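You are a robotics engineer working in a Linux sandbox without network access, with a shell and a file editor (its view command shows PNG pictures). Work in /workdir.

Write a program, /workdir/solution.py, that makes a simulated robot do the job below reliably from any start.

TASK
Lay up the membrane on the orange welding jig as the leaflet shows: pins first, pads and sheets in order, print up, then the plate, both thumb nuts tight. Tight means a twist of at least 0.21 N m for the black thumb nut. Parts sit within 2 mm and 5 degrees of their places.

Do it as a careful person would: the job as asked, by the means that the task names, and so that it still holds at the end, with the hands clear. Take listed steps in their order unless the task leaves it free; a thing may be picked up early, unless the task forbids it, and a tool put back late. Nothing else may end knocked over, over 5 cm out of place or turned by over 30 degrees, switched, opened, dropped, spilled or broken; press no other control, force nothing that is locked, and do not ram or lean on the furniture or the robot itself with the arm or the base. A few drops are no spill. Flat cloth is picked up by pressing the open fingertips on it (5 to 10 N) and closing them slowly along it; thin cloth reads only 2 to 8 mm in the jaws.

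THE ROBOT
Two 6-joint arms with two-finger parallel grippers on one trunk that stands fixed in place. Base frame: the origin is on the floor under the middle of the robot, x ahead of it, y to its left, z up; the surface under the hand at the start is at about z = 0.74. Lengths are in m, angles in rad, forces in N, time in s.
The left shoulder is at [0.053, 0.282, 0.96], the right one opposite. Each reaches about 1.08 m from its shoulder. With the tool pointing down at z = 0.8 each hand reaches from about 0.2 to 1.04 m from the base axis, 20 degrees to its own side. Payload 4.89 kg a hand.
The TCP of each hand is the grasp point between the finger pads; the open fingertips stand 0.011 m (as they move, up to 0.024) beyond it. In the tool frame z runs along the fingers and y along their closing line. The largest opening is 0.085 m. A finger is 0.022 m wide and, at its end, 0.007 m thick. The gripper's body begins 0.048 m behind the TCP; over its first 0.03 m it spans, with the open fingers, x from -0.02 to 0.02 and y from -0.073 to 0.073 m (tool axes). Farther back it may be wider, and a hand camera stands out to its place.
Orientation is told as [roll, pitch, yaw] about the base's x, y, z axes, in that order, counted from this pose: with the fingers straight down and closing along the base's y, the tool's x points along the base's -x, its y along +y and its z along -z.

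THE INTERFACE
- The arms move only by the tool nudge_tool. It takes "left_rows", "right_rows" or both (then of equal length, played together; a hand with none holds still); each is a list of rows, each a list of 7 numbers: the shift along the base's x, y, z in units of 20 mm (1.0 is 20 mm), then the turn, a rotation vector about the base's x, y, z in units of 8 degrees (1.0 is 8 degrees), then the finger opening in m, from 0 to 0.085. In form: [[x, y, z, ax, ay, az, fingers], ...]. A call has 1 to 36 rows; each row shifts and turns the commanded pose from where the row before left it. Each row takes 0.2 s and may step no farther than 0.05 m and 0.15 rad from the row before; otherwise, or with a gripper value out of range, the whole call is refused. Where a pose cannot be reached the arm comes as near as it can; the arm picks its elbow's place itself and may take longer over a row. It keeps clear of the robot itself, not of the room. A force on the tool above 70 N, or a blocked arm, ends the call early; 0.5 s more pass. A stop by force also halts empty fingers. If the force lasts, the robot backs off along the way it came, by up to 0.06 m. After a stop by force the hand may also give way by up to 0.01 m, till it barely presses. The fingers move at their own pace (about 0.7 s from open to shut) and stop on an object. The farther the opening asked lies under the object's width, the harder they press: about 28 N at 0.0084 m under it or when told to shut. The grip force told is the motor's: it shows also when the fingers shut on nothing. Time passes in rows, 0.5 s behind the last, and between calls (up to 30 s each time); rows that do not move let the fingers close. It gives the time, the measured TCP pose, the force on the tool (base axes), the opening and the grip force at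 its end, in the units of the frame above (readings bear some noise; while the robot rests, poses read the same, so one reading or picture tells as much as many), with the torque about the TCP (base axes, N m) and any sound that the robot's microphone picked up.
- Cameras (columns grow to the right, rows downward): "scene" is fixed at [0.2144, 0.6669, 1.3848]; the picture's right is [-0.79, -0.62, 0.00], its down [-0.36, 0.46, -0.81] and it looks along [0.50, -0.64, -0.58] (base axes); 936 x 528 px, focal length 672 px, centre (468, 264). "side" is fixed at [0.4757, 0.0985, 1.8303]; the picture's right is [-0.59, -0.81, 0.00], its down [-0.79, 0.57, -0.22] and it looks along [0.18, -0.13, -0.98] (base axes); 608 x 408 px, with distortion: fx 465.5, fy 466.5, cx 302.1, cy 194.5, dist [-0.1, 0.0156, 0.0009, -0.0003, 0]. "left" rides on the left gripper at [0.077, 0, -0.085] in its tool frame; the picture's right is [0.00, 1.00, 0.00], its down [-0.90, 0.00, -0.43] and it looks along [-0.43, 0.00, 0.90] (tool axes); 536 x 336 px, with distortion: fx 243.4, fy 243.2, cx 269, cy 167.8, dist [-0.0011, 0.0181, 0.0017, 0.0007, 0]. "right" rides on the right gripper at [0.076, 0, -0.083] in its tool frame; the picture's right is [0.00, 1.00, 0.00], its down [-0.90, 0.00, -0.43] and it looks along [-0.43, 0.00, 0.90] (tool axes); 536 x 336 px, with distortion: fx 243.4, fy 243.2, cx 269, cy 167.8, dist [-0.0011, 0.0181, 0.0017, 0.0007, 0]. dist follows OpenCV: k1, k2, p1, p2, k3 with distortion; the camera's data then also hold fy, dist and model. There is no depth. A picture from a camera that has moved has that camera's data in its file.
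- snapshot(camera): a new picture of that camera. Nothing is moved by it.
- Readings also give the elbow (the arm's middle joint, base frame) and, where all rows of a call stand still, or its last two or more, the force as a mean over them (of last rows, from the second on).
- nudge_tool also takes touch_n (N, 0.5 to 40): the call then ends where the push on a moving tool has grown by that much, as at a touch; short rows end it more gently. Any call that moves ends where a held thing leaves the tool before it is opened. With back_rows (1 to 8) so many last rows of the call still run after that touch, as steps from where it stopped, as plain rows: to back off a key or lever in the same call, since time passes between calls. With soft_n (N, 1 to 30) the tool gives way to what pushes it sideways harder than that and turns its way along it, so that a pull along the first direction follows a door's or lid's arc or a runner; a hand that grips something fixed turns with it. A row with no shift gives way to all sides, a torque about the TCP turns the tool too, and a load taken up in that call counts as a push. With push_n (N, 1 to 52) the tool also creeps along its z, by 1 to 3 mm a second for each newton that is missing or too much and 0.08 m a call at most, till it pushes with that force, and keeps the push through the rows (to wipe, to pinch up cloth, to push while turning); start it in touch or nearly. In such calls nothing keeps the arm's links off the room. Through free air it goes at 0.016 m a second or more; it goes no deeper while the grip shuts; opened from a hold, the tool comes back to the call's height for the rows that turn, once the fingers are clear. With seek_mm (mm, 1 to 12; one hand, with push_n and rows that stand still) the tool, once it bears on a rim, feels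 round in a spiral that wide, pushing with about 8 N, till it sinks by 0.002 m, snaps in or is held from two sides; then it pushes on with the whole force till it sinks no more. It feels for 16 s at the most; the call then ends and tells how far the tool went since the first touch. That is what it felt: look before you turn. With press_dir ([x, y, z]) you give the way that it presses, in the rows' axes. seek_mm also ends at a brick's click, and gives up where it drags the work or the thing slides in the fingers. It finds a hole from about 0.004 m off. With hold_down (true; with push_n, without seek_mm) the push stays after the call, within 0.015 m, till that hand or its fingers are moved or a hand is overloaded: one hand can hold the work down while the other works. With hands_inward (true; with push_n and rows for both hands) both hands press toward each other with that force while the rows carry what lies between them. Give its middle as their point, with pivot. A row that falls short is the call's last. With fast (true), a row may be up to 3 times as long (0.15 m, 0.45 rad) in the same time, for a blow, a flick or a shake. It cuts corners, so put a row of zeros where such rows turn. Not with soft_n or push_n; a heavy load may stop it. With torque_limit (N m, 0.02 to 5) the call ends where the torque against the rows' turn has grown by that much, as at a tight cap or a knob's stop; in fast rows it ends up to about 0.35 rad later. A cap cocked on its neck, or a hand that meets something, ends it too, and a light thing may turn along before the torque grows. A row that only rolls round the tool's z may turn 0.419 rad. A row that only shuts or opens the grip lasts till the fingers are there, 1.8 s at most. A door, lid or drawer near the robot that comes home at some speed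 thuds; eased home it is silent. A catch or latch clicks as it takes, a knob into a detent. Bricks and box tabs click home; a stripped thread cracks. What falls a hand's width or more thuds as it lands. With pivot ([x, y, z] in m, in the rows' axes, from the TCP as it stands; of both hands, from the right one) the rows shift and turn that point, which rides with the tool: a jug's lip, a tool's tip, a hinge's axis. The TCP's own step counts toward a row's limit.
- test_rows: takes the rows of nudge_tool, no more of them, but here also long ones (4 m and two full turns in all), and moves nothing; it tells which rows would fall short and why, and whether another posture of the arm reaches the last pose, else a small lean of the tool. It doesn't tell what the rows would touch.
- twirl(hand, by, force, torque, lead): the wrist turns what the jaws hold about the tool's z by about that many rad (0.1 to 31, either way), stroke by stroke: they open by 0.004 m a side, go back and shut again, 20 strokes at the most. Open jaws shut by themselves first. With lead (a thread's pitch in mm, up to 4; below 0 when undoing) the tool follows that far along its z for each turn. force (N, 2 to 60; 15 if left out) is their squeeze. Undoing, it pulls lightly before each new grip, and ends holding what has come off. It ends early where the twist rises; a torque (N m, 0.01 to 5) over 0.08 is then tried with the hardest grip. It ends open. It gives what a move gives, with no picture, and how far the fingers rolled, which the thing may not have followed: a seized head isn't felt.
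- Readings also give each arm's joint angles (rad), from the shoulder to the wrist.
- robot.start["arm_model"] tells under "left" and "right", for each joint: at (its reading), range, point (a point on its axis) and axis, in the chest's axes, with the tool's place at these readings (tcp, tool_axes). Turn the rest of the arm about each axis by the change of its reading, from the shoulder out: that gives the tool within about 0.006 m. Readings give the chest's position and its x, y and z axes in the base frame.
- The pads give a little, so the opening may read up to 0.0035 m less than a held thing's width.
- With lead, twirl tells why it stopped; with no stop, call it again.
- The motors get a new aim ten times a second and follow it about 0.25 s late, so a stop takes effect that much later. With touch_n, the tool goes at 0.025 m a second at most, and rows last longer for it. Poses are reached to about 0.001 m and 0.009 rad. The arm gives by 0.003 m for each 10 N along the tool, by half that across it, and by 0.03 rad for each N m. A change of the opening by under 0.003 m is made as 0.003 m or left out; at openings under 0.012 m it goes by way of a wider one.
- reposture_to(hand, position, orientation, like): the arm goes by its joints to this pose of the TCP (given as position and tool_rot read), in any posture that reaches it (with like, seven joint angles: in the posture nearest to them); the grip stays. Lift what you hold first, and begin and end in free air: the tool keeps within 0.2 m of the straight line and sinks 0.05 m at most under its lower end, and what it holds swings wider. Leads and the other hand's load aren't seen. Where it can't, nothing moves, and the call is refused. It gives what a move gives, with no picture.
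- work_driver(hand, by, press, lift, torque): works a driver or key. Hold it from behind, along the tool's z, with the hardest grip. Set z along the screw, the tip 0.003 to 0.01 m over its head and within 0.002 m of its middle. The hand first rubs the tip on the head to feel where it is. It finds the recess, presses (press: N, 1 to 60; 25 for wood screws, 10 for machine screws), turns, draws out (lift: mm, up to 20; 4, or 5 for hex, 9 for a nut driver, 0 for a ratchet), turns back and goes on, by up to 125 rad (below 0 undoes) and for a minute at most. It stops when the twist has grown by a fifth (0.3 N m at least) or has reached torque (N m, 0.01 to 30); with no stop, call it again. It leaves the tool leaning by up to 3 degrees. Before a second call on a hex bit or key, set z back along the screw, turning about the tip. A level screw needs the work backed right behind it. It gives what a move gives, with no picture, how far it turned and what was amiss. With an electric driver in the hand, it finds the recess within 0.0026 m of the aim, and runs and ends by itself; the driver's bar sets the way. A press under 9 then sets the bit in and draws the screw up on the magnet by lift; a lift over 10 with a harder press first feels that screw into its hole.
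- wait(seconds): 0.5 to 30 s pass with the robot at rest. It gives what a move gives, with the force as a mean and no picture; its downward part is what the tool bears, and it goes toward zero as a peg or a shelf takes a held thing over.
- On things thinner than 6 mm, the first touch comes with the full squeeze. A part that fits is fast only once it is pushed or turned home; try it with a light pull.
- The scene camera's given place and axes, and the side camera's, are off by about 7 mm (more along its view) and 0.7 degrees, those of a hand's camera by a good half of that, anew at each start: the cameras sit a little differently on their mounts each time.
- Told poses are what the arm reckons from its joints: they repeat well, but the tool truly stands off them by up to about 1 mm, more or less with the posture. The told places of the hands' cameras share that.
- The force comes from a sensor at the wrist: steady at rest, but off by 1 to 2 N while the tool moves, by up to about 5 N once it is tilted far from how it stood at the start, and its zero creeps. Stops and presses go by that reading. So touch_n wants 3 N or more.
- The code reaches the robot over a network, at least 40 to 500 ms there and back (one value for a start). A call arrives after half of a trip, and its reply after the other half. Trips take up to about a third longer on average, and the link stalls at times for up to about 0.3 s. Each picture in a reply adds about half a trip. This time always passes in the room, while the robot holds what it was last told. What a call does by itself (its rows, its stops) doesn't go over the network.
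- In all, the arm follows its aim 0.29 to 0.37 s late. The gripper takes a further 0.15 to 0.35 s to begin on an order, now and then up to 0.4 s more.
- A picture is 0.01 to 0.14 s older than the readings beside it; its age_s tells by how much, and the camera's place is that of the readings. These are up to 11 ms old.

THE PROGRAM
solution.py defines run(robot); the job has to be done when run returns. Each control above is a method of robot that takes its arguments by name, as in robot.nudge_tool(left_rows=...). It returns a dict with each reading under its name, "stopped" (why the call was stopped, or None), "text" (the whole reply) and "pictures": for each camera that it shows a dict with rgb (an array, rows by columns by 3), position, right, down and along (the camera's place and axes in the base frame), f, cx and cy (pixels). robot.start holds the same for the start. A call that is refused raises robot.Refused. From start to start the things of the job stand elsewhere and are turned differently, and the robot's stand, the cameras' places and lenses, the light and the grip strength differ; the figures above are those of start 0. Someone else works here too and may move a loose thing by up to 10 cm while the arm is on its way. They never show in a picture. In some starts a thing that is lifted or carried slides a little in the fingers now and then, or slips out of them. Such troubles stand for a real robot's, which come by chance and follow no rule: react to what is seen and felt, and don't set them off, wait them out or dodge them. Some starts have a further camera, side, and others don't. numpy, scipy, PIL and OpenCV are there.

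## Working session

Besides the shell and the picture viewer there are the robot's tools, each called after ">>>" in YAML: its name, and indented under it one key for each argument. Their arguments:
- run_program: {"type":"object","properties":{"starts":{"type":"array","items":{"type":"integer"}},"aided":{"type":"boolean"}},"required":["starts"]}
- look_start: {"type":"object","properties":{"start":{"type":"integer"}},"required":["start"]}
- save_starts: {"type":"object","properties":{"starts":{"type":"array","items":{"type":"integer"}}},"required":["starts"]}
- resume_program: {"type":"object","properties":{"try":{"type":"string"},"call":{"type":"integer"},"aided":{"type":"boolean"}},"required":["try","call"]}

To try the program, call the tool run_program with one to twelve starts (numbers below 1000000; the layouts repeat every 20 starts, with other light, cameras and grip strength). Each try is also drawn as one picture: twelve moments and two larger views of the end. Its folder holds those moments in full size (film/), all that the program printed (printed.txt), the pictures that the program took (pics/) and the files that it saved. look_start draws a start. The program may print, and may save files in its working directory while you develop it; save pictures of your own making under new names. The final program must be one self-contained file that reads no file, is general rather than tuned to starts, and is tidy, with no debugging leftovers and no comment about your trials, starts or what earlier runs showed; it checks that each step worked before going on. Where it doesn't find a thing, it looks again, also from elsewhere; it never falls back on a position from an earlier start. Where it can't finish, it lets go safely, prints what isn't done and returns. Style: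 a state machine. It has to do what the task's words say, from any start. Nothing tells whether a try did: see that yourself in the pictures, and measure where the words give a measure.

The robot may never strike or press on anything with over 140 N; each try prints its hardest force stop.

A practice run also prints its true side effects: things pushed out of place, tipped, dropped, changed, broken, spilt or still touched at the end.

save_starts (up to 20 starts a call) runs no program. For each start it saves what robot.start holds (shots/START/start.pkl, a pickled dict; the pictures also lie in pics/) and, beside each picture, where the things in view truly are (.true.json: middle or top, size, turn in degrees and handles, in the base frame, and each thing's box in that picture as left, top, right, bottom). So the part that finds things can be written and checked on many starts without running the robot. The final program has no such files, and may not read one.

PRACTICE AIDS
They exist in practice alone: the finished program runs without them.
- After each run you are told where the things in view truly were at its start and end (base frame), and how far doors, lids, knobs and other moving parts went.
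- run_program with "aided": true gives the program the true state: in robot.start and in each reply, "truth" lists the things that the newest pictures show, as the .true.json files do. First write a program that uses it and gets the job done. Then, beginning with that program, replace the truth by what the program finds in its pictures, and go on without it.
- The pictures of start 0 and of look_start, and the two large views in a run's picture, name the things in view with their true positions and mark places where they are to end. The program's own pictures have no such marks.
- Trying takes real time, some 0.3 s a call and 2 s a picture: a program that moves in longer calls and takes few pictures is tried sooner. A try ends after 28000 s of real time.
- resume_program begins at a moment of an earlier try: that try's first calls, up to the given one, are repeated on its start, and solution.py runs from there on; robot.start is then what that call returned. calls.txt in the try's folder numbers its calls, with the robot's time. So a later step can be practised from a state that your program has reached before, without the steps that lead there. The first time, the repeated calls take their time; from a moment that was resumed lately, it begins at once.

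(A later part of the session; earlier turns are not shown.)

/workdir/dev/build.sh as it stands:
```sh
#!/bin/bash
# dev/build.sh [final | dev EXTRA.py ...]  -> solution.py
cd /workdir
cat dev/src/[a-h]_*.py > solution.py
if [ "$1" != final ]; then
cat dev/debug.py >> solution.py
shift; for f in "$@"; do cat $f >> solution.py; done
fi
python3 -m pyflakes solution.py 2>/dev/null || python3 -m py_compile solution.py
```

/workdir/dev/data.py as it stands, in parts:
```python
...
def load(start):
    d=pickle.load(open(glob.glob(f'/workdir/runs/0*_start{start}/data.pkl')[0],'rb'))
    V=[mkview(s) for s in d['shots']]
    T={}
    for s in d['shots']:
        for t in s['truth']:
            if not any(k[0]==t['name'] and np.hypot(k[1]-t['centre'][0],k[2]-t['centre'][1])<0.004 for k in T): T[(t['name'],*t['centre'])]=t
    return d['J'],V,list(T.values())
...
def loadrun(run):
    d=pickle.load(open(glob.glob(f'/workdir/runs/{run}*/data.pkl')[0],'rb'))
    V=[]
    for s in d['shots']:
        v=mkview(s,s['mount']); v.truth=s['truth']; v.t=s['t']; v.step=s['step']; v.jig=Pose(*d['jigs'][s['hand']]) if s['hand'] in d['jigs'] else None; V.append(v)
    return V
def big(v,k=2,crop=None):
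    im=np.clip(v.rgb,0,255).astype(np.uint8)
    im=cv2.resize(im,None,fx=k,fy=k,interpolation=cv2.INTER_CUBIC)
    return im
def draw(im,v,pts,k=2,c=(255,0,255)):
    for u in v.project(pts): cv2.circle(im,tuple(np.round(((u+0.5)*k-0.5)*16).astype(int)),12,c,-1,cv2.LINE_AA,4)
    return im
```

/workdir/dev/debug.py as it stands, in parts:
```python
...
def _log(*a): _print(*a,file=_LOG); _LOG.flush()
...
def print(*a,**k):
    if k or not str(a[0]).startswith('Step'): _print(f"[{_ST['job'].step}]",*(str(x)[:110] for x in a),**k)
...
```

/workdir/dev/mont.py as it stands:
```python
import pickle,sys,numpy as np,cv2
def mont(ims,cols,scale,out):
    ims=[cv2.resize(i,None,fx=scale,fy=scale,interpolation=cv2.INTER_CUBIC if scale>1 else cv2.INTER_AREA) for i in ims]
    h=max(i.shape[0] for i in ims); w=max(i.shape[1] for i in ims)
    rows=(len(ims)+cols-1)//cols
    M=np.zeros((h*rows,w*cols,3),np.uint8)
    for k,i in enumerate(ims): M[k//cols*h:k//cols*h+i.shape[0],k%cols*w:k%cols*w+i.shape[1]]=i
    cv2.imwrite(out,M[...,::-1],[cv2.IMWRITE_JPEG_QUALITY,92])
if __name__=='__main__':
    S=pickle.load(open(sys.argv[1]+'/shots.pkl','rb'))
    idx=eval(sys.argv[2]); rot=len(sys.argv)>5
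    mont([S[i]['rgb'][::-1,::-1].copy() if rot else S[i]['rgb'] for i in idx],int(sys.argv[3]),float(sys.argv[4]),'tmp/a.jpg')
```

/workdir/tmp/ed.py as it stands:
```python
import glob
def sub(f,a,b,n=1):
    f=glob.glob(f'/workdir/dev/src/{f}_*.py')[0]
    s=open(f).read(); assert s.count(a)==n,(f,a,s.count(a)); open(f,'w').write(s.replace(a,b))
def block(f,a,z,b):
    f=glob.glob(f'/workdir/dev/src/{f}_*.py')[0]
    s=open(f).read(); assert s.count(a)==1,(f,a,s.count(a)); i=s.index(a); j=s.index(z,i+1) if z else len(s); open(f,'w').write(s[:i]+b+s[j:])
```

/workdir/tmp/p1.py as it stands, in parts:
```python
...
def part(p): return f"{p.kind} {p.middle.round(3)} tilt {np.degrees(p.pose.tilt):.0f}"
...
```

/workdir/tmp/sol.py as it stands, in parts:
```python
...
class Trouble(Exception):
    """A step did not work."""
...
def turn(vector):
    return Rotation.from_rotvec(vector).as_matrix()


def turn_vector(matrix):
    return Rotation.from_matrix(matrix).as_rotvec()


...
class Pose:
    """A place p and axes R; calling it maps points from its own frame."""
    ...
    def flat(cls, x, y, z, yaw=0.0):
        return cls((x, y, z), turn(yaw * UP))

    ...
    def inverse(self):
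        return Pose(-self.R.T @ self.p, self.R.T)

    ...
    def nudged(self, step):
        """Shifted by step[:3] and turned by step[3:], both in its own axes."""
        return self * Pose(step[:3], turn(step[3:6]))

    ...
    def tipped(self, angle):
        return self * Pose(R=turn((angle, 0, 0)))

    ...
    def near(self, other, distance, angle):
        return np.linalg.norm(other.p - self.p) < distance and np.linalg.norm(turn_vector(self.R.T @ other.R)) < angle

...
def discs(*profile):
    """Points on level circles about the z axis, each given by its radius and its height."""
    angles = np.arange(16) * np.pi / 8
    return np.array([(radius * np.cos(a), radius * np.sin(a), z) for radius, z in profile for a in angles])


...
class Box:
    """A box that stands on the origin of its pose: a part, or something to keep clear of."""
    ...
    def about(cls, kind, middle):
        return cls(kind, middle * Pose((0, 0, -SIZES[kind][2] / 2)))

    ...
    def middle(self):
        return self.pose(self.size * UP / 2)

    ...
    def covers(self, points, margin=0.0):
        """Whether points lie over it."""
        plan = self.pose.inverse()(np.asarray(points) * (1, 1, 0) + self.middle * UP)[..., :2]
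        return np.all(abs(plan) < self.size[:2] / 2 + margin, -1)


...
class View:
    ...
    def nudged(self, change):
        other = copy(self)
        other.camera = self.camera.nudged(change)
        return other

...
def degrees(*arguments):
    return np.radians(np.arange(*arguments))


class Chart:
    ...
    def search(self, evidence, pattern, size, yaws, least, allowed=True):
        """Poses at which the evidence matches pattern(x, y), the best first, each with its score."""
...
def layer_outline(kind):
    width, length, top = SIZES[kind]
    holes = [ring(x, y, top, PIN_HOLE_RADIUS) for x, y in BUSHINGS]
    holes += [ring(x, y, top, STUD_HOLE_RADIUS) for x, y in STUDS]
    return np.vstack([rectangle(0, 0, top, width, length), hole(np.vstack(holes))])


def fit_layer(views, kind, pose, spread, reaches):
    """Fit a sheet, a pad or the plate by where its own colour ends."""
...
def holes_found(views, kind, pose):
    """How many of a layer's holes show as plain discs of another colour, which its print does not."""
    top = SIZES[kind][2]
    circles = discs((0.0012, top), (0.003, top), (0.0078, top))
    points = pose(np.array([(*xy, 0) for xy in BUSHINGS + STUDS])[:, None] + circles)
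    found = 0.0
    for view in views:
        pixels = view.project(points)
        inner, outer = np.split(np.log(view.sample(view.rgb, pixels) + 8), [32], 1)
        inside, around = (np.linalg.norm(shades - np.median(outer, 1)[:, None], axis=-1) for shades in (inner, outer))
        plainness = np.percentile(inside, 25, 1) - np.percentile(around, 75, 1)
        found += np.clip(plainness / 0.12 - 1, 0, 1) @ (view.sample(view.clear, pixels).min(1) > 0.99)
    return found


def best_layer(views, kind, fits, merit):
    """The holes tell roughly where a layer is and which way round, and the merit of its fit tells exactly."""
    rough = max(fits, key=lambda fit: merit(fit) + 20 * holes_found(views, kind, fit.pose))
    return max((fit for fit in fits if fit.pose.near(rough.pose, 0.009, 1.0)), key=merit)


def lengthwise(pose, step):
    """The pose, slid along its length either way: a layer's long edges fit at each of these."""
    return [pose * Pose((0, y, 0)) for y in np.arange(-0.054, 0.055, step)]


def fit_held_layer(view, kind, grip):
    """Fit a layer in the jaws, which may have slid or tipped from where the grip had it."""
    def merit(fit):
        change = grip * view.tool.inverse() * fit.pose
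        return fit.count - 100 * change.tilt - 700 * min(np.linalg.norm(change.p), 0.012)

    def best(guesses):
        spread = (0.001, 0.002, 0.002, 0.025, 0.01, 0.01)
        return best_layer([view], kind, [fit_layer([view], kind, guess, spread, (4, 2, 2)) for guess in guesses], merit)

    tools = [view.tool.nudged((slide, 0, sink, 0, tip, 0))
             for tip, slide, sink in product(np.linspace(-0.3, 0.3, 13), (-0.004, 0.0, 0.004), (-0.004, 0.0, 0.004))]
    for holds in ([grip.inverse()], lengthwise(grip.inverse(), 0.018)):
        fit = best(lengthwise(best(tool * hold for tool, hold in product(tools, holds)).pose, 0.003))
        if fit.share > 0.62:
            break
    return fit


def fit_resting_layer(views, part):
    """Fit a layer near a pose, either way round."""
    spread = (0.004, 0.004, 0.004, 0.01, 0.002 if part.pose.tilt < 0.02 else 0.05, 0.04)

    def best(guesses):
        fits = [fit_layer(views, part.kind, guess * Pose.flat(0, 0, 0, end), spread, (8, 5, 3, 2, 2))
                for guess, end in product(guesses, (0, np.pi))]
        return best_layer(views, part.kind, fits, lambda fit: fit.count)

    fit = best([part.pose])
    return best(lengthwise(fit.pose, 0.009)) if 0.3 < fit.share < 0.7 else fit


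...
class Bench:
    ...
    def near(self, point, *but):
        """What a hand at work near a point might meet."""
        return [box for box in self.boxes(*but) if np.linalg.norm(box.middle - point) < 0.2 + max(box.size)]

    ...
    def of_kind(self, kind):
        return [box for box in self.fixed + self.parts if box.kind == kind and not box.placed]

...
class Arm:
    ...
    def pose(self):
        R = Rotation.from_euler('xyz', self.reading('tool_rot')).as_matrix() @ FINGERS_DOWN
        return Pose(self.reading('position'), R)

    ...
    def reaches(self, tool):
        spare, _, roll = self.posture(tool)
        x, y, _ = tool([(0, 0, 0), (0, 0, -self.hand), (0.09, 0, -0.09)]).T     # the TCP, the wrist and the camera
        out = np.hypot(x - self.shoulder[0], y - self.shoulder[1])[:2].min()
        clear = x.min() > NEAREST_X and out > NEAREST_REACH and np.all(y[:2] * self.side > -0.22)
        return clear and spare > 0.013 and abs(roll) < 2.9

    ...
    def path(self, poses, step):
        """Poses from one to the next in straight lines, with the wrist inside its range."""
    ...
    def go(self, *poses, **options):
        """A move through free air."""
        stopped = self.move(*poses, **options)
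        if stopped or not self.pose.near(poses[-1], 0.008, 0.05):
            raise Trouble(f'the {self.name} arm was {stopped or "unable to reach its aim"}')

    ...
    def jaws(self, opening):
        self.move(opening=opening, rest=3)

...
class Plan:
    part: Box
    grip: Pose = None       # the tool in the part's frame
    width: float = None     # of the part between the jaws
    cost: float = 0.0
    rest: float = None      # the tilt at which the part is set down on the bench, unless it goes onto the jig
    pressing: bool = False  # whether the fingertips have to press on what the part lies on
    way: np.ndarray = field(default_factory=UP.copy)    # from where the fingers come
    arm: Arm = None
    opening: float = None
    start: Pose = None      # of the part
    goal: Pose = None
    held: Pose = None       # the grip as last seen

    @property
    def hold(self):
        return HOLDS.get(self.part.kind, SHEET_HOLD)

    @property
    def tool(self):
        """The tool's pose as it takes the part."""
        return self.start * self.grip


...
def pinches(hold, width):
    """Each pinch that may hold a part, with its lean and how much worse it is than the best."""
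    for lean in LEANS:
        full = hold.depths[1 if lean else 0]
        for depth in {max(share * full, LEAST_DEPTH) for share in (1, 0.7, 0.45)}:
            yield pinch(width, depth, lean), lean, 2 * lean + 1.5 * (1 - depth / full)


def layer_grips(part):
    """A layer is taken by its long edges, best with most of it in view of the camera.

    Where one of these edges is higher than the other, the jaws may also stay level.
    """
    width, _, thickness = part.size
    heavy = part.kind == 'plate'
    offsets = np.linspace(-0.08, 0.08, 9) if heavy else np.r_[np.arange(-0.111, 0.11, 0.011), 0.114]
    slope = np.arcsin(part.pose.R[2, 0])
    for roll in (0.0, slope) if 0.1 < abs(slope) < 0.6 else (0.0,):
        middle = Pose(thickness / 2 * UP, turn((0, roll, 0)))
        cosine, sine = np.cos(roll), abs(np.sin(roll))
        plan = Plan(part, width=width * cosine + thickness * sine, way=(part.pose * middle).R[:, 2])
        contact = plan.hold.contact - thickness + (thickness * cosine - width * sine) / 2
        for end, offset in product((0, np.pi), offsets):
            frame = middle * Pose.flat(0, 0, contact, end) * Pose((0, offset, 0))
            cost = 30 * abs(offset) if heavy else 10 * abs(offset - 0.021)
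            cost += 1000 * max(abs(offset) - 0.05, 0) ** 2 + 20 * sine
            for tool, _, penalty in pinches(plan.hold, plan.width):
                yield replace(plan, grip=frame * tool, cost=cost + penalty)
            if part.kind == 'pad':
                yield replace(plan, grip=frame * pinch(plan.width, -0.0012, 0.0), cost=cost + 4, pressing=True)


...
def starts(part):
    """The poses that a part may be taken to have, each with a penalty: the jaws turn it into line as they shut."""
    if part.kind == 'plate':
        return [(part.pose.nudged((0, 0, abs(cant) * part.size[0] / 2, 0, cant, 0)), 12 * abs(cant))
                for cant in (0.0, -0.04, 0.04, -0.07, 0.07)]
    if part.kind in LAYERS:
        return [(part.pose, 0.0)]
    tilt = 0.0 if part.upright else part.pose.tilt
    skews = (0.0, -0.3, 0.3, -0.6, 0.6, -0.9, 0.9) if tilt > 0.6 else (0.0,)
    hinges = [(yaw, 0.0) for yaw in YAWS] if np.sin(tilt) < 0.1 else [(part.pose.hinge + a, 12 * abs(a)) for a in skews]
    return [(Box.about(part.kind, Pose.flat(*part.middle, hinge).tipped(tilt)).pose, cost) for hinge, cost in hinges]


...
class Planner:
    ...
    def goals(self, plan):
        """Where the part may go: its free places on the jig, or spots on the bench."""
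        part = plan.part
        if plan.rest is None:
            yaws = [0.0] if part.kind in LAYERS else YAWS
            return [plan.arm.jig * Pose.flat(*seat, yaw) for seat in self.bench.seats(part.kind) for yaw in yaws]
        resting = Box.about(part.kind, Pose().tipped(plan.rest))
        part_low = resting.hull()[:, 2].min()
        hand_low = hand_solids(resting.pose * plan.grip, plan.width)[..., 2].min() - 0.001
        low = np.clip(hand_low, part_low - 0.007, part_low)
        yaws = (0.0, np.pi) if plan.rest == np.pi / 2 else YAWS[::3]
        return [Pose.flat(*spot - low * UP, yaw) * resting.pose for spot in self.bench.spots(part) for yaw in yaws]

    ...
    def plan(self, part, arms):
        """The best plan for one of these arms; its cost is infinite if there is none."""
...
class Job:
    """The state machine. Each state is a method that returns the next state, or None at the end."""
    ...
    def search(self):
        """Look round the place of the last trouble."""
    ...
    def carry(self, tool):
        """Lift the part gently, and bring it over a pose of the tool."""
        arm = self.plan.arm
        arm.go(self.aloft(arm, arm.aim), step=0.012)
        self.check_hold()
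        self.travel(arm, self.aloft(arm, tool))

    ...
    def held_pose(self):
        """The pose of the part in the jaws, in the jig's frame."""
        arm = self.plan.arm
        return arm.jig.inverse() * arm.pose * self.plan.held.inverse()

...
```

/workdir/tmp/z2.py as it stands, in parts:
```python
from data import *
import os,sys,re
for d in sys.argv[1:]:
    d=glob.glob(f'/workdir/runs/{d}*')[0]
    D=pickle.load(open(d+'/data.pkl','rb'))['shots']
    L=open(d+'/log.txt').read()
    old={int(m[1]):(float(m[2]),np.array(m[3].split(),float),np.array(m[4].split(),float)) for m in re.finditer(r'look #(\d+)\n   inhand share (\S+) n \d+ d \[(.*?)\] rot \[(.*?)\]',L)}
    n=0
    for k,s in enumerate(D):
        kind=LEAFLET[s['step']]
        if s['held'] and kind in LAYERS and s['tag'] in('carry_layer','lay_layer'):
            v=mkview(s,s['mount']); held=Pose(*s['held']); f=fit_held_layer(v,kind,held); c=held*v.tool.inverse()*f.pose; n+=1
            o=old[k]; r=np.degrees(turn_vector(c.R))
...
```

```bash
cd /workdir; cat > tmp/z5.py <<'E'
from data import *
V=loadrun('022_start208')
D=pickle.load(open('/workdir/runs/022_start208/data.pkl','rb'))['shots']
ims=[]
for k in (50,51,53,54):
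    v=V[k]; held=Pose(*D[k]['held']); f=fit_held_layer(v,'pad',held); print(k,f.count,f.share,(held*v.tool.inverse()*f.pose).p)
    for p in lengthwise(f.pose,0.003)[14:24]:
        g=fit_layer([v],'pad',p,(0.001,0.002,0.002,0.025,0.01,0.01),(4,2,2)); print('    ',g.count,round(holes_found([v],'pad',g.pose),1),((held*v.tool.inverse()*g.pose).p*1000).round(1))
    im=big(v,1.2); draw(im,v,f.pose(layer_outline('pad')[:,:3]),1.2); ims.append(im)
im=np.vstack([np.hstack(ims[i:i+2]) for i in (0,2)])
cv2.imwrite('/workdir/tmp/y1.png',im[...,::-1])
E
tmp/py tmp/z5.py; for d in runs/027_*; do echo $d $(grep -E 'w=0.050' $d/log.txt | tail -1 | sed -E 's/.*w=//' | cut -c1-12); done; awk '/== 811 step 9 shove/{f=1} f{print} /== 8[2-4]. step 9 search/{exit}' runs/027_start307/log.txt | cut -c1-220
```

```text
50 74 0.7184466019417476 [0.0011 0.0142 0.0031]
     71 0.0 [1.2 2.3 3.3]
     69 0.0 [1.2 5.1 3.3]
     71 0.0 [1.2 9.2 3.3]
     70 0.0 [ 1.1 11.   3.3]
     72 2.0 [ 1.1 15.1  3.2]
     70 2.0 [ 1.1 16.   3.2]
     69 2.0 [ 1.1 19.2  3.3]
     71 0.0 [ 1.  22.   3.2]
     72 0.0 [ 1.  26.2  3.2]
     69 0.0 [ 1.  29.2  3.2]
51 74 0.6727272727272727 [ 0.0004  0.007  -0.    ]
     73 0.0 [ 0.4 -4.4  0.1]
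     72 0.0 [ 0.4 -1.9  0. ]
     70 0.0 [0.4 1.2 0. ]
     72 0.0 [0.4 4.1 0. ]
     75 0.0 [0.4 7.  0. ]
     73 0.0 [ 0.4 10.4  0. ]
     74 0.0 [ 0.4 11.8 -0.1]
     75 0.9 [ 0.4 15.8 -0. ]
     75 0.2 [ 0.4 18.1 -0.1]
     72 0.0 [ 0.4 21.9 -0. ]
53 70 0.6666666666666666 [0.0003 0.0092 0.    ]
     66 0.0 [ 0.3 -2.9  0.1]
     69 0.0 [0.3 0.4 0.1]
     66 0.0 [0.3 3.2 0.1]
     68 0.0 [0.3 6.1 0.1]
     70 0.0 [0.3 8.9 0. ]
     72 1.0 [ 0.3 11.9  0. ]
     70 1.0 [ 0.3 15.6  0.1]
     73 1.0 [ 0.3 16.6  0. ]
     68 0.0 [ 0.3 21.2  0.1]
     67 0.0 [ 0.3 24.5  0. ]
54 69 0.6699029126213593 [-0.0002  0.0142 -0.0003]
     67 0.0 [-0.2  2.1 -0.3]
     69 0.0 [-0.2  5.8 -0.3]
     67 0.0 [-0.3  7.8 -0.3]
     65 1.0 [-0.3 11.5 -0.3]
     71 1.9 [-0.2 14.4 -0.2]
     70 1.9 [-0.3 16.2 -0.3]
     68 1.5 [-0.2 18.1 -0.2]
     66 0.0 [-0.3 23.4 -0.2]
     66 0.0 [-0.3 26.7 -0.1]
     66 0.0 [-0.3 29.1 -0.1]
runs/027_start300 0.0502 21.8
runs/027_start301 0.0501 28.1
runs/027_start302 0.0505 35.6
runs/027_start303 0.0503 35.8
runs/027_start305 0.0501 27.3
runs/027_start307
runs/027_start311
runs/027_start312
runs/027_start313
runs/027_start314
== 811 step 9 shove
   830 r nudge_tool n=5 {} p=[0.7089, -0.1537, 0.835] rot=[0.002, 0.0, 0.005] F=[0.6, 0.7, 0.0] T=[-0.11, 0.1, 0.03] w=0.0 23.4 
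   837 r nudge_tool n=29 {'touch_n': 4.0} p=[0.7087, -0.1536, 0.7648] rot=[0.0, 0.0, 0.007] F=[1.0, 0.1, 0.5] T=[-0.02, 0.14, 0.02] w=0.0 23.3 
   840 r nudge_tool n=7 {'touch_n': 12} p=[0.7368, -0.1536, 0.7645] rot=[0.005, 0.0, 0.096] F=[0.0, 0.9, 0.1] T=[-0.14, 0.04, 0.03] w=0.0 19.5 
   842 r nudge_tool n=2 {} p=[0.733, -0.1535, 0.7649] rot=[0.005, 0.0, 0.094] F=[0.1, 0.3, -0.1] T=[-0.03, 0.05, 0.02] w=0.0 23.9 
   843 r nudge_tool n=3 {} p=[0.7328, -0.1535, 0.8345] rot=[0.005, 0.0, 0.094] F=[0.6, 0.7, 0.2] T=[-0.09, 0.08, 0.0] w=0.0 23.6 
   slid to plate [ 0.7619 -0.035   0.7513] tilt 17 yaw 5 edge -inf
== 843 step 9 search
```

View /workdir/tmp/y1.png

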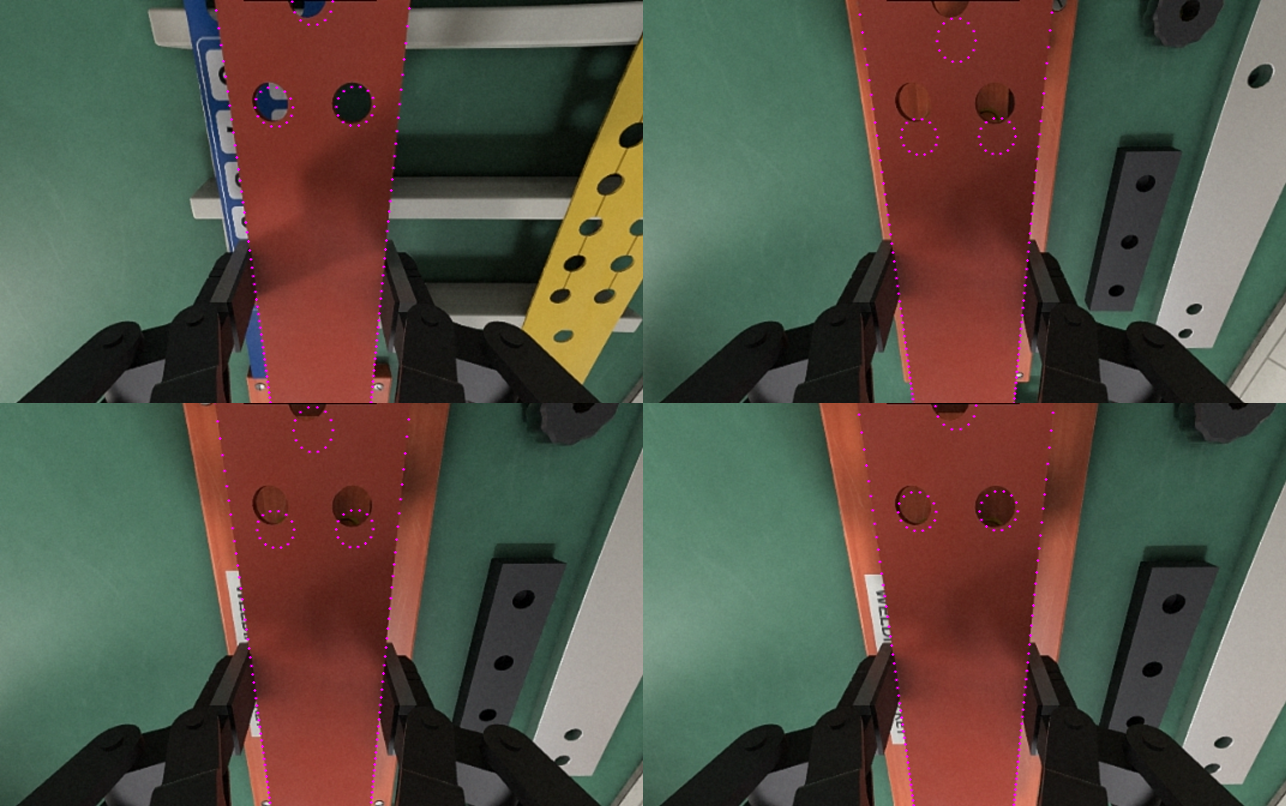

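```bash
cd /workdir; cat > tmp/z5.py <<'E'
from data import *
V=loadrun('022_start208')
D=pickle.load(open('/workdir/runs/022_start208/data.pkl','rb'))['shots']
ims=[]
for k in (50,51):
    v=V[k]; held=Pose(*D[50]['held']); base=v.tool*held.inverse()
    R=[]
    for y,z,tip,roll in product((0.012,0.016),(0,0.004,0.008),(-0.05,0,0.05),(-0.12,0,0.12)):
        g=fit_layer([v],'pad',base.nudged((0,y,z,tip,roll,0)),(0.001,0.002,0.002,0.025,0.05,0.01),(4,2,2)); c=held*v.tool.inverse()*g.pose
        R.append((g.count,g.share,c,g))
    R.sort(key=lambda r:-r[0])
    for n,s,c,g in R[:4]: print(k,n,round(s,2),(c.p*1000).round(1),np.degrees(turn_vector(c.R)).round(1))
    im=big(v,2.4); draw(im,v,R[0][3].pose(layer_outline('pad')[:,:3]),2.4); ims.append(im[:,330:1000])
cv2.imwrite('/workdir/tmp/y1.png',np.hstack(ims)[...,::-1])
E
tmp/py tmp/z5.py; grep -n -B14 -A3 'look #50$' runs/022_start208/log.txt | cut -c1-200
```

```text
50 91 0.88 [ 0.4 15.6  4.9] [ -0.3 -10.2   0.6]
50 90 0.87 [ 0.5 15.6  4.5] [-0.2 -9.7  0.6]
50 90 0.88 [ 0.4 15.6  5.2] [ -0.4 -10.7   0.6]
50 89 0.89 [ 0.5 15.6  4.2] [-0.1 -9.4  0.5]
51 91 0.88 [ 0.8 15.8  5.1] [ -0.5 -10.5   0.6]
51 89 0.86 [ 0.8 15.8  4.7] [-0.4 -9.9  0.6]
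51 86 0.88 [ 0.8 15.9  4.8] [ -0.4 -10.1   0.5]
51 82 0.81 [ 0.9 15.9  4. ] [-0.3 -8.2  0.5]
239-   look #47
240-   376 l nudge_tool n=3 {} p=[0.6416, 0.2859, 0.8566] rot=[0.001, 0.002, -1.555] F=[-0.2, -0.6, 0.0] T=[0.1, -0.04, 0.0] w=0.0851 0.1 
241-   look #48
242-   377 l nudge_tool n=2 {} p=[0.6813, 0.2965, 0.8559] rot=[0.0, 0.003, -1.555] F=[-0.7, 0.0, 0.4] T=[0.01, -0.11, 0.0] w=0.0851 0.0 
243-   look #49
244-   confirm True 3 pad [0.6818 0.2645 0.7701] tilt 0 yaw 1 -> pad [0.682  0.2649 0.7698] tilt 0 yaw 1 score 0.99 
245-   plan pad [0.682  0.2649 0.7698] tilt 0 yaw 1 left c1.7 o0.064 g[-0. 32. 13.] ang[-89.   0.  -0.] -> seat [ 0.62  -0.033  0.767] ang[-90.   0.   0.]  cpu 0.7
246-== 377 step 3 pick
247-   380 l nudge_tool n=2 {} p=[0.6816, 0.2974, 0.8345] rot=[0.001, 0.003, -1.555] F=[-0.7, -0.4, 1.0] T=[0.07, -0.11, 0.01] w=0.0645 0.1 
248-   382 l nudge_tool n=2 {} p=[0.6817, 0.2968, 0.7982] rot=[0.002, 0.003, -1.557] F=[-0.6, -0.5, 0.6] T=[0.07, -0.09, 0.01] w=0.0645 0.0 
249-   385 l nudge_tool n=11 {'touch_n': 5.0} p=[0.6816, 0.2967, 0.7811] rot=[0.002, 0.003, -1.555] F=[0.4, 0.0, 0.7] T=[0.01, 0.06, 0.02] w=0.0645 0.1 
250-   387 l nudge_tool n=3 {} p=[0.6815, 0.2967, 0.7812] rot=[0.002, 0.003, -1.555] F=[0.0, 0.0, 0.4] T=[0.0, 0.03, 0.01] w=0.0495 9.4 
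251-== 387 step 3 carry_layer
252-   390 l nudge_tool n=10 {} p=[0.6202, 0.2502, 0.8112] rot=[0.0, -0.002, -1.571] F=[0.2, 0.0, -0.1] T=[0.03, 0.01, 0.01] w=0.0495 9.1 
253:   look #50
254-   inhand share 0.65 n 72 d [ 1.2 -1.4  3.2] rot [-0.27 -0.01  0.53] 
255-   395 l nudge_tool n=12 {} p=[0.618, 0.0009, 0.8344] rot=[-0.002, 0.004, -1.58] F=[-0.5, 0.4, -0.7] T=[-0.03, -0.08, -0.01] w=0.0495 9.1 
256-== 395 step 3 lay_layer
```

View /workdir/tmp/y1.png

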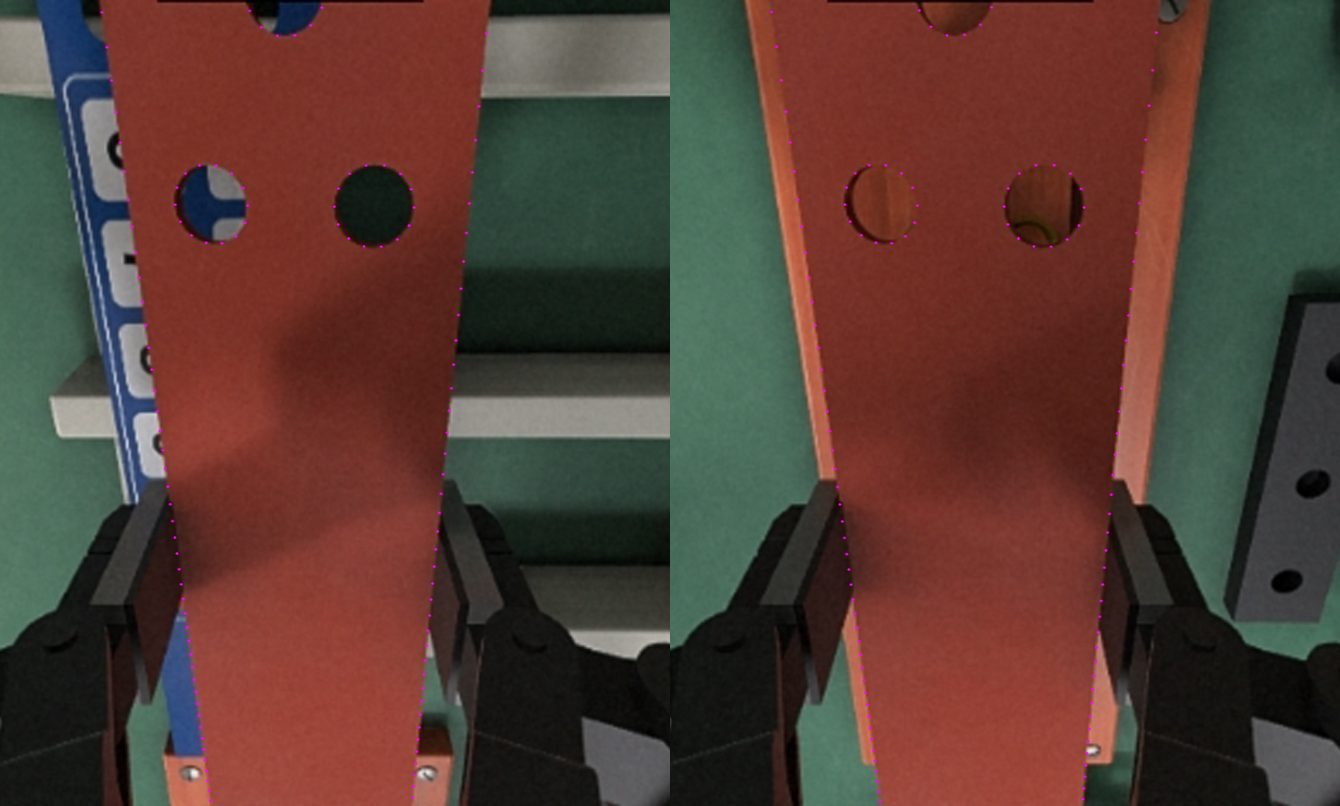

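```bash
cd /workdir; cat > tmp/e_5.py <<'E'
from ed import *
sub('d','circles = discs((0.0012, top), (0.003, top), (0.0078, top))','circles = discs((0.0012, top / 2), (0.003, top / 2), (0.0078, top))')
sub('d','fit.pose.near(rough.pose, 0.009, 1.0)','fit.pose.near(rough.pose, 0.005, 1.0)')
block('d','def fit_held_layer(','def fit_resting_layer(','''def fit_held_layer(view, kind, grip):
    """Fit a layer in the jaws, which may have slid, tipped or rolled from where the grip had it."""
    def merit(fit):
        change = grip * view.tool.inverse() * fit.pose
        return fit.count - abs(turn_vector(change.R)) @ (100, 30, 0) - 700 * min(np.linalg.norm(change.p), 0.012)

    def best(guesses):
        spread = (0.001, 0.002, 0.002, 0.025, 0.01, 0.01)
        return best_layer([view], kind, [fit_layer([view], kind, guess, spread, (4, 2, 2)) for guess in guesses], merit)

    tools = [view.tool.nudged((slide, 0, sink, 0, tip, 0))
             for tip, slide, sink in product(np.linspace(-0.3, 0.3, 13), (-0.004, 0.0, 0.004), (-0.004, 0.0, 0.004))]
    for holds in ([grip.inverse()], lengthwise(grip.inverse(), 0.018)):
        fit = best(lengthwise(best(tool * hold for tool, hold in product(tools, holds)).pose, 0.003))
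        if fit.share > 0.62:
            break
    rolled = best(fit.pose.nudged((0, 0, rise, 0, roll, 0))
                  for roll, rise in product(np.linspace(-0.24, 0.24, 13), (-0.002, 0.0, 0.002)))
    return rolled if rolled.count > fit.count + 10 else fit


''')
E
cd tmp && python3 e_5.py && cd ..
(tmp/py tmp/z2.py 022_start208 026_start213 026_start218 026_start219 026_start214 026_start215 022_start200 022_start201 022_start202 022_start203 > tmp/z2a.txt 2>&1 &) ; sleep 5;  (tmp/py tmp/z2.py 027_start307 027_start303 026_start211 026_start212 026_start216 026_start217 022_start204 022_start205 022_start206 022_start207  022_start209 > tmp/z2b.txt 2>&1 &) ; sleep 560; cut -c1-200 tmp/z2a.txt tmp/z2b.txt
```

```text
022_start208 50 pad carry_layer off 32 n 88 0.91 holes 2.0 [ 0.4 15.6  5. ] [ -0.1 -11.3   0.5] old (0.65, array([ 1.2, -1.4,  3.2]), array([-0.27, -0.01,  0.53]))
022_start208 51 pad lay_layer off 33 n 89 0.9 holes 0.7 [-0.3 17.2  2. ] [ -0.1 -11.3  -0. ] old (0.66, array([ 0.4,  0.3, -0. ]), array([-0.17,  0.01, -0.02]))
022_start208 52 pad lay_layer off 33 n 80 0.81 holes 1.3 [-1.  16.8  1.4] [ 0.2 -9.2 -0. ] old (0.61, array([-0.4,  0.3, -0. ]), array([ 0.18,  0.  , -0.02]))
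022_start208 53 pad lay_layer off 33 n 85 0.86 holes 1.0 [-0.3 16.1  1.4] [-0.  -9.3  0. ] old (0.64, array([0.3, 0.5, 0. ]), array([-0.05,  0.  , -0.01]))
022_start208 54 pad lay_layer off 32 n 85 0.86 holes 2.0 [-1.  15.9  1.7] [  0.5 -11.4  -0. ] old (0.62, array([-0.3, -0.3, -0.4]), array([0.36, 0.  , 0.02]))
022_start208 55 pad lay_layer off 33 n 74 0.69 holes 0.0 [0.2 9.3 0.1] [ 0.1 -0.  -0. ] old (0.67, array([0.2, 3.3, 0.1]), array([ 0.05, -0.03, -0.  ]))
022_start208 56 pad lay_layer off 29 n 85 0.86 holes 1.1 [-0.9 13.2  2. ] [  0.1 -11.4  -0. ] old (0.61, array([-0.2, -2.6,  0. ]), array([-0.04,  0.  , -0.01]))
022_start208 57 pad lay_layer off 32 n 85 0.86 holes 1.1 [-0.6 15.3  1.2] [ 0.1 -9.2 -0. ] old (0.64, array([-0. ,  0.1, -0.2]), array([ 0.06, -0.01, -0.02]))
022_start208 58 pad lay_layer off 32 n 82 0.85 holes 1.8 [-0.5 15.4  3.5] [ -0.  -13.8  -0. ] old (0.62, array([ 0.3, -0.4,  0.7]), array([-0.09,  0.01, -0.05]))
022_start208 59 pad lay_layer off 32 n 79 0.8 holes 1.0 [-0.4 15.6 -0.2] [-0.   0.  -0.1] old (0.69, array([-0.4,  4.2, -0.2]), array([ 0.02,  0.01, -0.05]))
022_start208 60 pad lay_layer off 28 n 89 0.92 holes 1.0 [-0.3 11.5  2.7] [  0.1 -13.8  -0. ] old (0.66, array([ 0.6,  1.4, -0.2]), array([-0.03, -0.03, -0.03]))
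022_start208 61 pad lay_layer off 27 n 67 0.65 holes 0.0 [-0.2  5.3  0.2] [-0. -0. -0.] old (0.6, array([-0.2, -0.7,  0.2]), array([ 0.01, -0.01, -0.01]))
022_start208 62 pad lay_layer off 27 n 72 0.67 holes 0.0 [ 0.1  5.5 -0.3] [ 0.  -0.  -0.1] old (0.63, array([ 0.1,  0.5, -0.2]), array([ 0.02, -0.01, -0.06]))
022_start208 73 pad lay_layer off -22 n 47 0.46 holes 1.0 [-0.  -0.6 -0.2] [-0.5  0.1  0. ] old (0.46, array([-0. , -0.6, -0.2]), array([-0.46,  0.08,  0.04]))
022_start208 74 pad lay_layer off -22 n 55 0.54 holes 1.0 [ 0.3  0.2 -0.1] [ 0.2  0.  -0.1] old (0.54, array([ 0.3,  0.2, -0.1]), array([ 0.19,  0.  , -0.07]))
022_start208 75 pad lay_layer off -22 n 56 0.55 holes 1.0 [ 0.  -0.1  0.3] [-0.  0. -0.] old (0.55, array([ 0. , -0.1,  0.3]), array([-0.05,  0.03, -0.02]))
022_start208 45 done
026_start213 32 done
026_start218 33 done
026_start219 29 done
026_start214 29 done
026_start215 28 done
022_start200 32 done
022_start201 28 done
022_start202 29 done
022_start203 31 done
027_start307 30 done
027_start303 157 plate lay_layer off -64 n 93 0.96 holes 1.0 [  0.3  -1.4 -12.2] [-9.8 -0.  -0.7] old (0.76, array([-2.2, -0. , -0.7]), array([-2.74, -0.02,  0.76]))
027_start303 31 done
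026_start211 41 pad lay_layer off -33 n 54 0.51 holes 2.0 [-0.4 -0.1 -0.5] [-0.2 -0.   0.1] old (0.51, array([-0.4, -0.1, -0.5]), array([-0.16, -0.02,  0.14]))
026_start211 29 done
026_start212 70 blue carry_layer off 32 n 88 0.72 holes 2.0 [-0.2 12.4 -2.4] [ 2.8  0.1 -0.4] old (0.72, array([-0.2, 12.4, -2.4]), array([ 2.84,  0.07, -0.45]))
026_start212 28 done
026_start216 29 done
026_start217 31 done
022_start204 28 done
022_start205 57 yellow lay_layer off 33 n 106 0.84 holes 3.0 [-0.3 -0.2 -1.2] [ 0.9 -1.8 -0.1] old (0.77, array([-0.2, -0.3, -1. ]), array([ 0.65,  0.13, -0.15]))
022_start205 32 done
022_start206 33 done
022_start207 31 done
022_start209 35 done
```

```bash
cd /workdir; cat > tmp/z6.py <<'E'
import glob,re,os
R=[]
for d in sorted(glob.glob('/workdir/runs/02[2-9]*')):
    if not os.path.exists(d+'/log.txt'): continue
    L=open(d+'/log.txt').read().split('\n'); plan=None
    for l in L:
        m=re.search(r'plan plate .* c(\S+) o\S+ g\[(.*?)\] ang\[(.*?)\] -> seat .* ang\[(.*?)\]',l)
        if m: plan=m; f=None
        m2=re.search(r' w=0\.0(49|50|51)\d* (\S+)',l)
        if m2 and plan: f=m2[2]
        if plan and 'TROUBLE' in l and 'forced' not in l: R.append((abs(float(plan[2].split()[1])),os.path.basename(d),plan[4],f,l[11:70])); plan=None
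        m=re.search(r'inhand share (\S+) n \d+ d \[(.*?)\] rot \[(.*?)\]',l)
        if m and plan: R.append((abs(float(plan[2].split()[1])),os.path.basename(d),plan[4],f,m[1],m[3])); plan=None
for r in sorted(R):
    if r[0]>12: print(*r)
E
python3 tmp/z6.py; grep -A22 'look #157$' runs/027_start303/log.txt | cut -c1-200
```

```text
24.0 027_start307 -90.  11.   0. None 0.99  0.63 -0.02  0.11
36.0 027_start301 -90.  11.  -0. 27.4 0.91 0.41 0.1  0.09
40.0 027_start301 90.  0.  0. 27.5 0.94  0.14  0.34 -0.11
60.0 022_start205 -90.   0.   0. 19.9 0.91 0.16 0.13 0.17
60.0 026_start210 -90.   0.   0. 37.6 0.80 -0.02  0.17 -0.01
60.0 027_start300 -90.   0.   0. 21.1 0.88 0.28 0.37 0.09
60.0 027_start302 -90.   0.   0. None 0.74 0.72 0.03 0.16
60.0 027_start302 90.  0.  0. None 0.99  0.49 -0.16 -0.1 
60.0 027_start311 90.  0.  0. None 0.96  0.15 -0.2   0.17
60.0 027_start312 -90.   0.   0. None 0.76 -0.7  -0.15 -0.08
60.0 027_start312 -90.   0.   0. None 0.97  0.42  0.05 -0.17
60.0 027_start312 90.  0.  0. None 0.99 -0.19 -0.11  0.23
60.0 027_start312 90.  0.  0. None pick the plate is not in the jaws
60.0 027_start313 -90.   0.   0. None 0.83  0.01 -0.03 -0.18
60.0 027_start313 -90.   0.   0. None 0.85 -0.43 -0.16 -0.07
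60.0 027_start313 -90.   0.   0. None 0.89  4.19 -0.17  0.1 
62.0 027_start307  90. -20.  -0. None 0.57 17.47 -0.17  1.82
64.0 027_start302 -90.  11.   0. 35.6 carry_layer the right arm was stopped in row 6 (right hand)
64.0 027_start303 -90.  11.   0. 35.7 0.96  0.16  0.21 -0.28
64.0 027_start303 -90.  11.   0. 35.9 0.76 -2.74 -0.02  0.76
80.0 027_start300 -90.   0.   0. 21.6 carry_layer the left arm was stopped in row 5 (left hand): 
80.0 027_start301 -90.   0.   0. 27.6 0.93 -12.61   0.08  -0.19
80.0 027_start302 90.  0.  0. None 0.86 0.28 0.02 0.04
80.0 027_start303 90.  0.  0. 36.4 1.00  0.2  -0.06  0.33
80.0 027_start303 90.  0.  0. 36.5 0.99 -0.3  -0.08  0.11
80.0 027_start303 90.  0.  0. 37.0 0.97  0.11 -0.2   0.04
80.0 027_start307 90.  0.  0. None 0.98 -22.25   0.27  -0.05
80.0 027_start313 -90.   0.   0. None carry_layer the left arm was stopped in row 6 (left hand): 
80.0 027_start313 90.  0.  0. None 0.53 -21.77   0.42   1.55
80.0 027_start314 -90.   0.   0. 39.7 0.95  6.38  0.03 -0.32
80.0 027_start314 90.  0.  0. 40.5 0.96  0.28 -0.15 -0.09
   look #157
   inhand share 0.76 n 70 d [-2.2 -0.  -0.7] rot [-2.74 -0.02  0.76] truth [0.77, -0.033, 0.822] yaw -91.0 tilt 170 err [-2.8  0.5 11.9]
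   981 r nudge_tool n=2 {} p=[0.7711, -0.0982, 0.8258] rot=[-0.002, 0.246, -1.567] F=[-3.4, -1.0, -2.1] T=[-0.03, -0.09, 0.36] w=0.0499 35.8 
   982 r nudge_tool n=2 {} p=[0.77, -0.0974, 0.8256] rot=[-0.005, 0.243, -1.578] F=[-4.1, -1.6, -1.6] T=[-0.06, 0.02, 0.58] w=0.0499 35.0 
   983 r nudge_tool n=2 {} p=[0.77, -0.0973, 0.8256] rot=[-0.005, 0.243, -1.578] F=[-4.2, -1.7, -1.5] T=[-0.06, 0.01, 0.59] w=0.0499 35.9 
   984 r nudge_tool n=2 {} p=[0.7706, -0.0969, 0.8257] rot=[-0.002, 0.251, -1.578] F=[-5.1, -0.6, -1.1] T=[0.09, 0.0, 0.68] w=0.0499 35.4 
   986 r nudge_tool n=2 {} p=[0.7706, -0.097, 0.8256] rot=[0.0, 0.251, -1.578] F=[-4.9, -0.1, -1.6] T=[0.03, 0.01, 0.69] w=0.0499 35.3 
   look #158
   inhand share 0.96 n 93 d [ 1.3 -0.3 -8.9] rot [-4.46  0.19 -0.47] truth [0.771, -0.032, 0.799] yaw -90.0 tilt 175 err [-0.8 -0.1 -0.1]
   988 r nudge_tool n=2 {} p=[0.7707, -0.0996, 0.8293] rot=[0.007, 0.323, -1.583] F=[-3.0, 0.2, -2.5] T=[-0.12, -0.11, 0.25] w=0.0499 35.6 
   989 r nudge_tool n=2 {} p=[0.7694, -0.0992, 0.8297] rot=[0.003, 0.326, -1.585] F=[-1.0, -0.4, -2.5] T=[-0.17, -0.11, -0.02] w=0.0499 35.2 
   990 r nudge_tool n=2 {} p=[0.7707, -0.1, 0.8287] rot=[0.002, 0.329, -1.569] F=[-0.9, -0.5, -2.5] T=[-0.14, -0.14, -0.08] w=0.0499 35.2 
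   991 r nudge_tool n=2 {} p=[0.7707, -0.0999, 0.8287] rot=[0.002, 0.329, -1.569] F=[-1.0, -0.7, -2.0] T=[-0.13, -0.16, -0.09] w=0.0499 36.0 
   993 r nudge_tool n=2 {} p=[0.77, -0.1001, 0.8291] rot=[0.002, 0.33, -1.572] F=[-0.4, -0.7, -2.6] T=[-0.05, -0.2, -0.2] w=0.0499 35.5 
   look #159
   inhand share 0.97 n 94 d [-0.4 -0.9 -6.2] rot [-5.41  0.08  0.46] truth [0.77, -0.033, 0.801] yaw -90.0 tilt 174 err [-1.1 -0.7  0.3]
   995 r nudge_tool n=2 {} p=[0.7701, -0.1007, 0.8299] rot=[0.0, 0.421, -1.573] F=[-1.2, -1.3, -2.6] T=[-0.04, -0.13, -0.04] w=0.0499 35.5 
   996 r nudge_tool n=2 {} p=[0.7702, -0.1012, 0.8288] rot=[-0.004, 0.426, -1.58] F=[-1.8, 1.5, -3.3] T=[0.04, -0.08, 0.07] w=0.0499 35.4 
   997 r nudge_tool n=2 {} p=[0.7694, -0.1011, 0.8289] rot=[-0.002, 0.426, -1.583] F=[-1.1, 0.5, -2.8] T=[0.03, -0.12, -0.07] w=0.0499 35.6 
   998 r nudge_tool n=2 {} p=[0.7693, -0.1011, 0.8288] rot=[0.005, 0.426, -1.58] F=[-0.9, 1.9, -2.9] T=[0.03, -0.03, 0.02] w=0.0499 36.0 
   1000 r nudge_tool n=2 {} p=[0.7694, -0.1009, 0.8297] rot=[0.009, 0.422, -1.576] F=[-1.0, 1.7, -2.1] T=[0.19, -0.03, 0.04] w=0.0499 35.9 
   look #160
   inhand share 0.81 n 83 d [ 0.2 -1.4 -9.3] rot [-7.5   0.09 -0.31] truth [0.77, -0.033, 0.799] yaw -90.0 tilt 172 err [-0.9 -0.1 -0.2]
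```

```bash
cd /workdir; cat > tmp/e_6.py <<'E'
from ed import *
sub('g','''    Where one of these edges is higher than the other, the jaws may also stay level.
    """''','''    Where one of these edges is higher than the other, the jaws may also stay level.
    Taken far from its middle the plate may droop, so it is then only moved to where it can be gripped anew.
    """''')
sub('g','''            for tool, _, penalty in pinches(plan.hold, plan.width):
                yield replace(plan, grip=frame * tool, cost=cost + penalty)
''','''            for tool, lean, penalty in pinches(plan.hold, plan.width):
                droops = heavy and abs(offset) > (0.05 if lean else 0.07)
                yield replace(plan, grip=frame * tool, cost=cost + penalty + 2 * droops, rest=0.0 if droops else None)
''')
sub('g','''        """Where the part may go: its free places on the jig, or spots on the bench."""''','''        """Where the part may go: its free places on the jig, spots on the bench or, for the plate, the empty holder."""''')
sub('g','''        resting = Box.about(part.kind, Pose().tipped(plan.rest))
''','''        if part.kind == 'plate':
            return [Pose.flat(*holder.middle[:2], holder.top, np.pi * round(plan.start.yaw / np.pi))
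                    for holder in self.bench.of_kind('holder') if not holder.covers(part.middle)]
        resting = Box.about(part.kind, Pose().tipped(plan.rest))
''')
sub('g',"the tilt at which the part is set down on the bench, unless it goes onto the jig","the tilt at which the part is set down, unless it goes onto the jig")
E
cd tmp && python3 e_6.py && cd .. && tmp/py tmp/x4.py
```

```text
212
   plate [ 0.7   -0.053  0.751] tilt 16 NO GRIP 8.5s
   shove left 14 [ 0.0375 -0.186   0.001 ] [0.0617 0.0035 0.    ] yaw 0.0 13.0 [ 0.1092 -0.0613  0.0072] 0.8s
   plate [ 0.728 -0.045  0.751] tilt 16 left c1.5 o0.065 g[-0. -4. 24.] ang[-76.  14. -10.] -> seat [0.619 0.017 0.778] ang[-90.  11.  -0.] 0.7s
gap
   plate [0.7   0.017 0.751] tilt 16 NO GRIP 9.0s
   shove left 18 [0.0799 0.1432 0.0068] [-0.     -0.0922  0.    ] yaw 90.0 -0.0 [ 0.0821 -0.085   0.0072] 4.1s
   plate [ 0.7   -0.068  0.751] tilt 16 left c5.8 o0.064 g[ -0. -80.  24.] ang[-90.  -0. -16.] -> rest0.0 [0.73  0.016 0.75 ] ang[-90.   0.   0.] 1.6s
flat by bed
   plate [0.671 0.022 0.756] tilt 0 NO GRIP 5.8s
   shove left 16 [ 0.052  -0.136   0.0145] [0.   0.08 0.  ] yaw -0.0 -0.0 [0.052 0.08  0.012] 4.0s
   plate [0.671 0.097 0.756] tilt 0 right c5.5 o0.064 g[ 0. 60. 23.] ang[90.  0.  0.] -> seat [0.619 0.017 0.778] ang[90.  0.  0.] 2.5s
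lean stack
   plate [0.659 0.027 0.772] tilt 45 left c1.5 o0.065 g[-0.  0. 23.] ang[-90.   0.  43.] -> seat [0.619 0.017 0.778] ang[-90.   0.   0.] 0.5s
out
   plate [0.685 0.017 0.753] tilt 20 left c7.2 o0.058 g[-0. 80. 24.] ang[-90.   0.  20.] -> rest0.0 [0.73  0.016 0.75 ] ang[-90.   0.   0.] 2.8s
front
   plate [0.567 0.022 0.756] tilt 0 NO GRIP 3.5s
   shove left 18 [-0.052   0.146   0.0145] [-0.   -0.09  0.  ] yaw -0.0 -0.0 [-0.052 -0.08   0.012] 2.0s
   plate [ 0.567 -0.063  0.756] tilt 0 left c5.5 o0.064 g[ -0. -60.  23.] ang[-90.   0.   0.] -> seat [0.619 0.017 0.778] ang[-90.   0.   0.] 2.6s
```

```bash
cd /workdir; cat > dev/inj4.py <<'E'

# one forced drop of each pad and sheet on its real way along the jig's axis, two of the plate; ends before the nuts
_carry_layer=Job.carry_layer
_DONE={}
def carry_layer(self):
    plan=self.plan; rng=_DROP['rng']; kind=plan.part.kind; arm=plan.arm; n=_DONE.get(self.step,0)
    if n<(2 if kind=='plate' else 1):
        for _ in range(10):
            if kind=='plate': pose=Pose.flat(rng.uniform(0.015,0.095),rng.uniform(-.03,.03),0.09,rng.uniform(-.06,.06))
            else:
                y=rng.uniform(0.0,0.25); pose=Pose.flat(rng.normal(0,0.002),np.sign(self.held_pose().p[1])*y,0.085,rng.normal(0,0.01))*Pose(R=turn((rng.normal(0,0.04),rng.normal(0,0.04),0)))
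            tool=arm.jig*pose*plan.held
            if arm.reaches(tool):
                self.carry(tool); arm.go(tool); o=arm.opening
                arm.jaws(plan.width+0.008); arm.jaws(o); _DROP['n']+=1; _DONE[self.step]=n+1
                self.tries=1; self.planner.failures=set(); plan.start=None
                _log('!! INJECT',kind,'at',pose.p.round(3)); raise Trouble('forced drop')
    return _carry_layer(self)
Job.carry_layer=carry_layer
_choose=Job.choose
def choose(self): return self.finish if self.step==10 else _choose(self)
Job.choose=choose
_p2=print
def print(*a,**k):
    if 'forced drop' not in str(a[0]): _p2(*a,**k)
E
dev/build.sh dev dev/inj4.py
```

```text
(no output)
```

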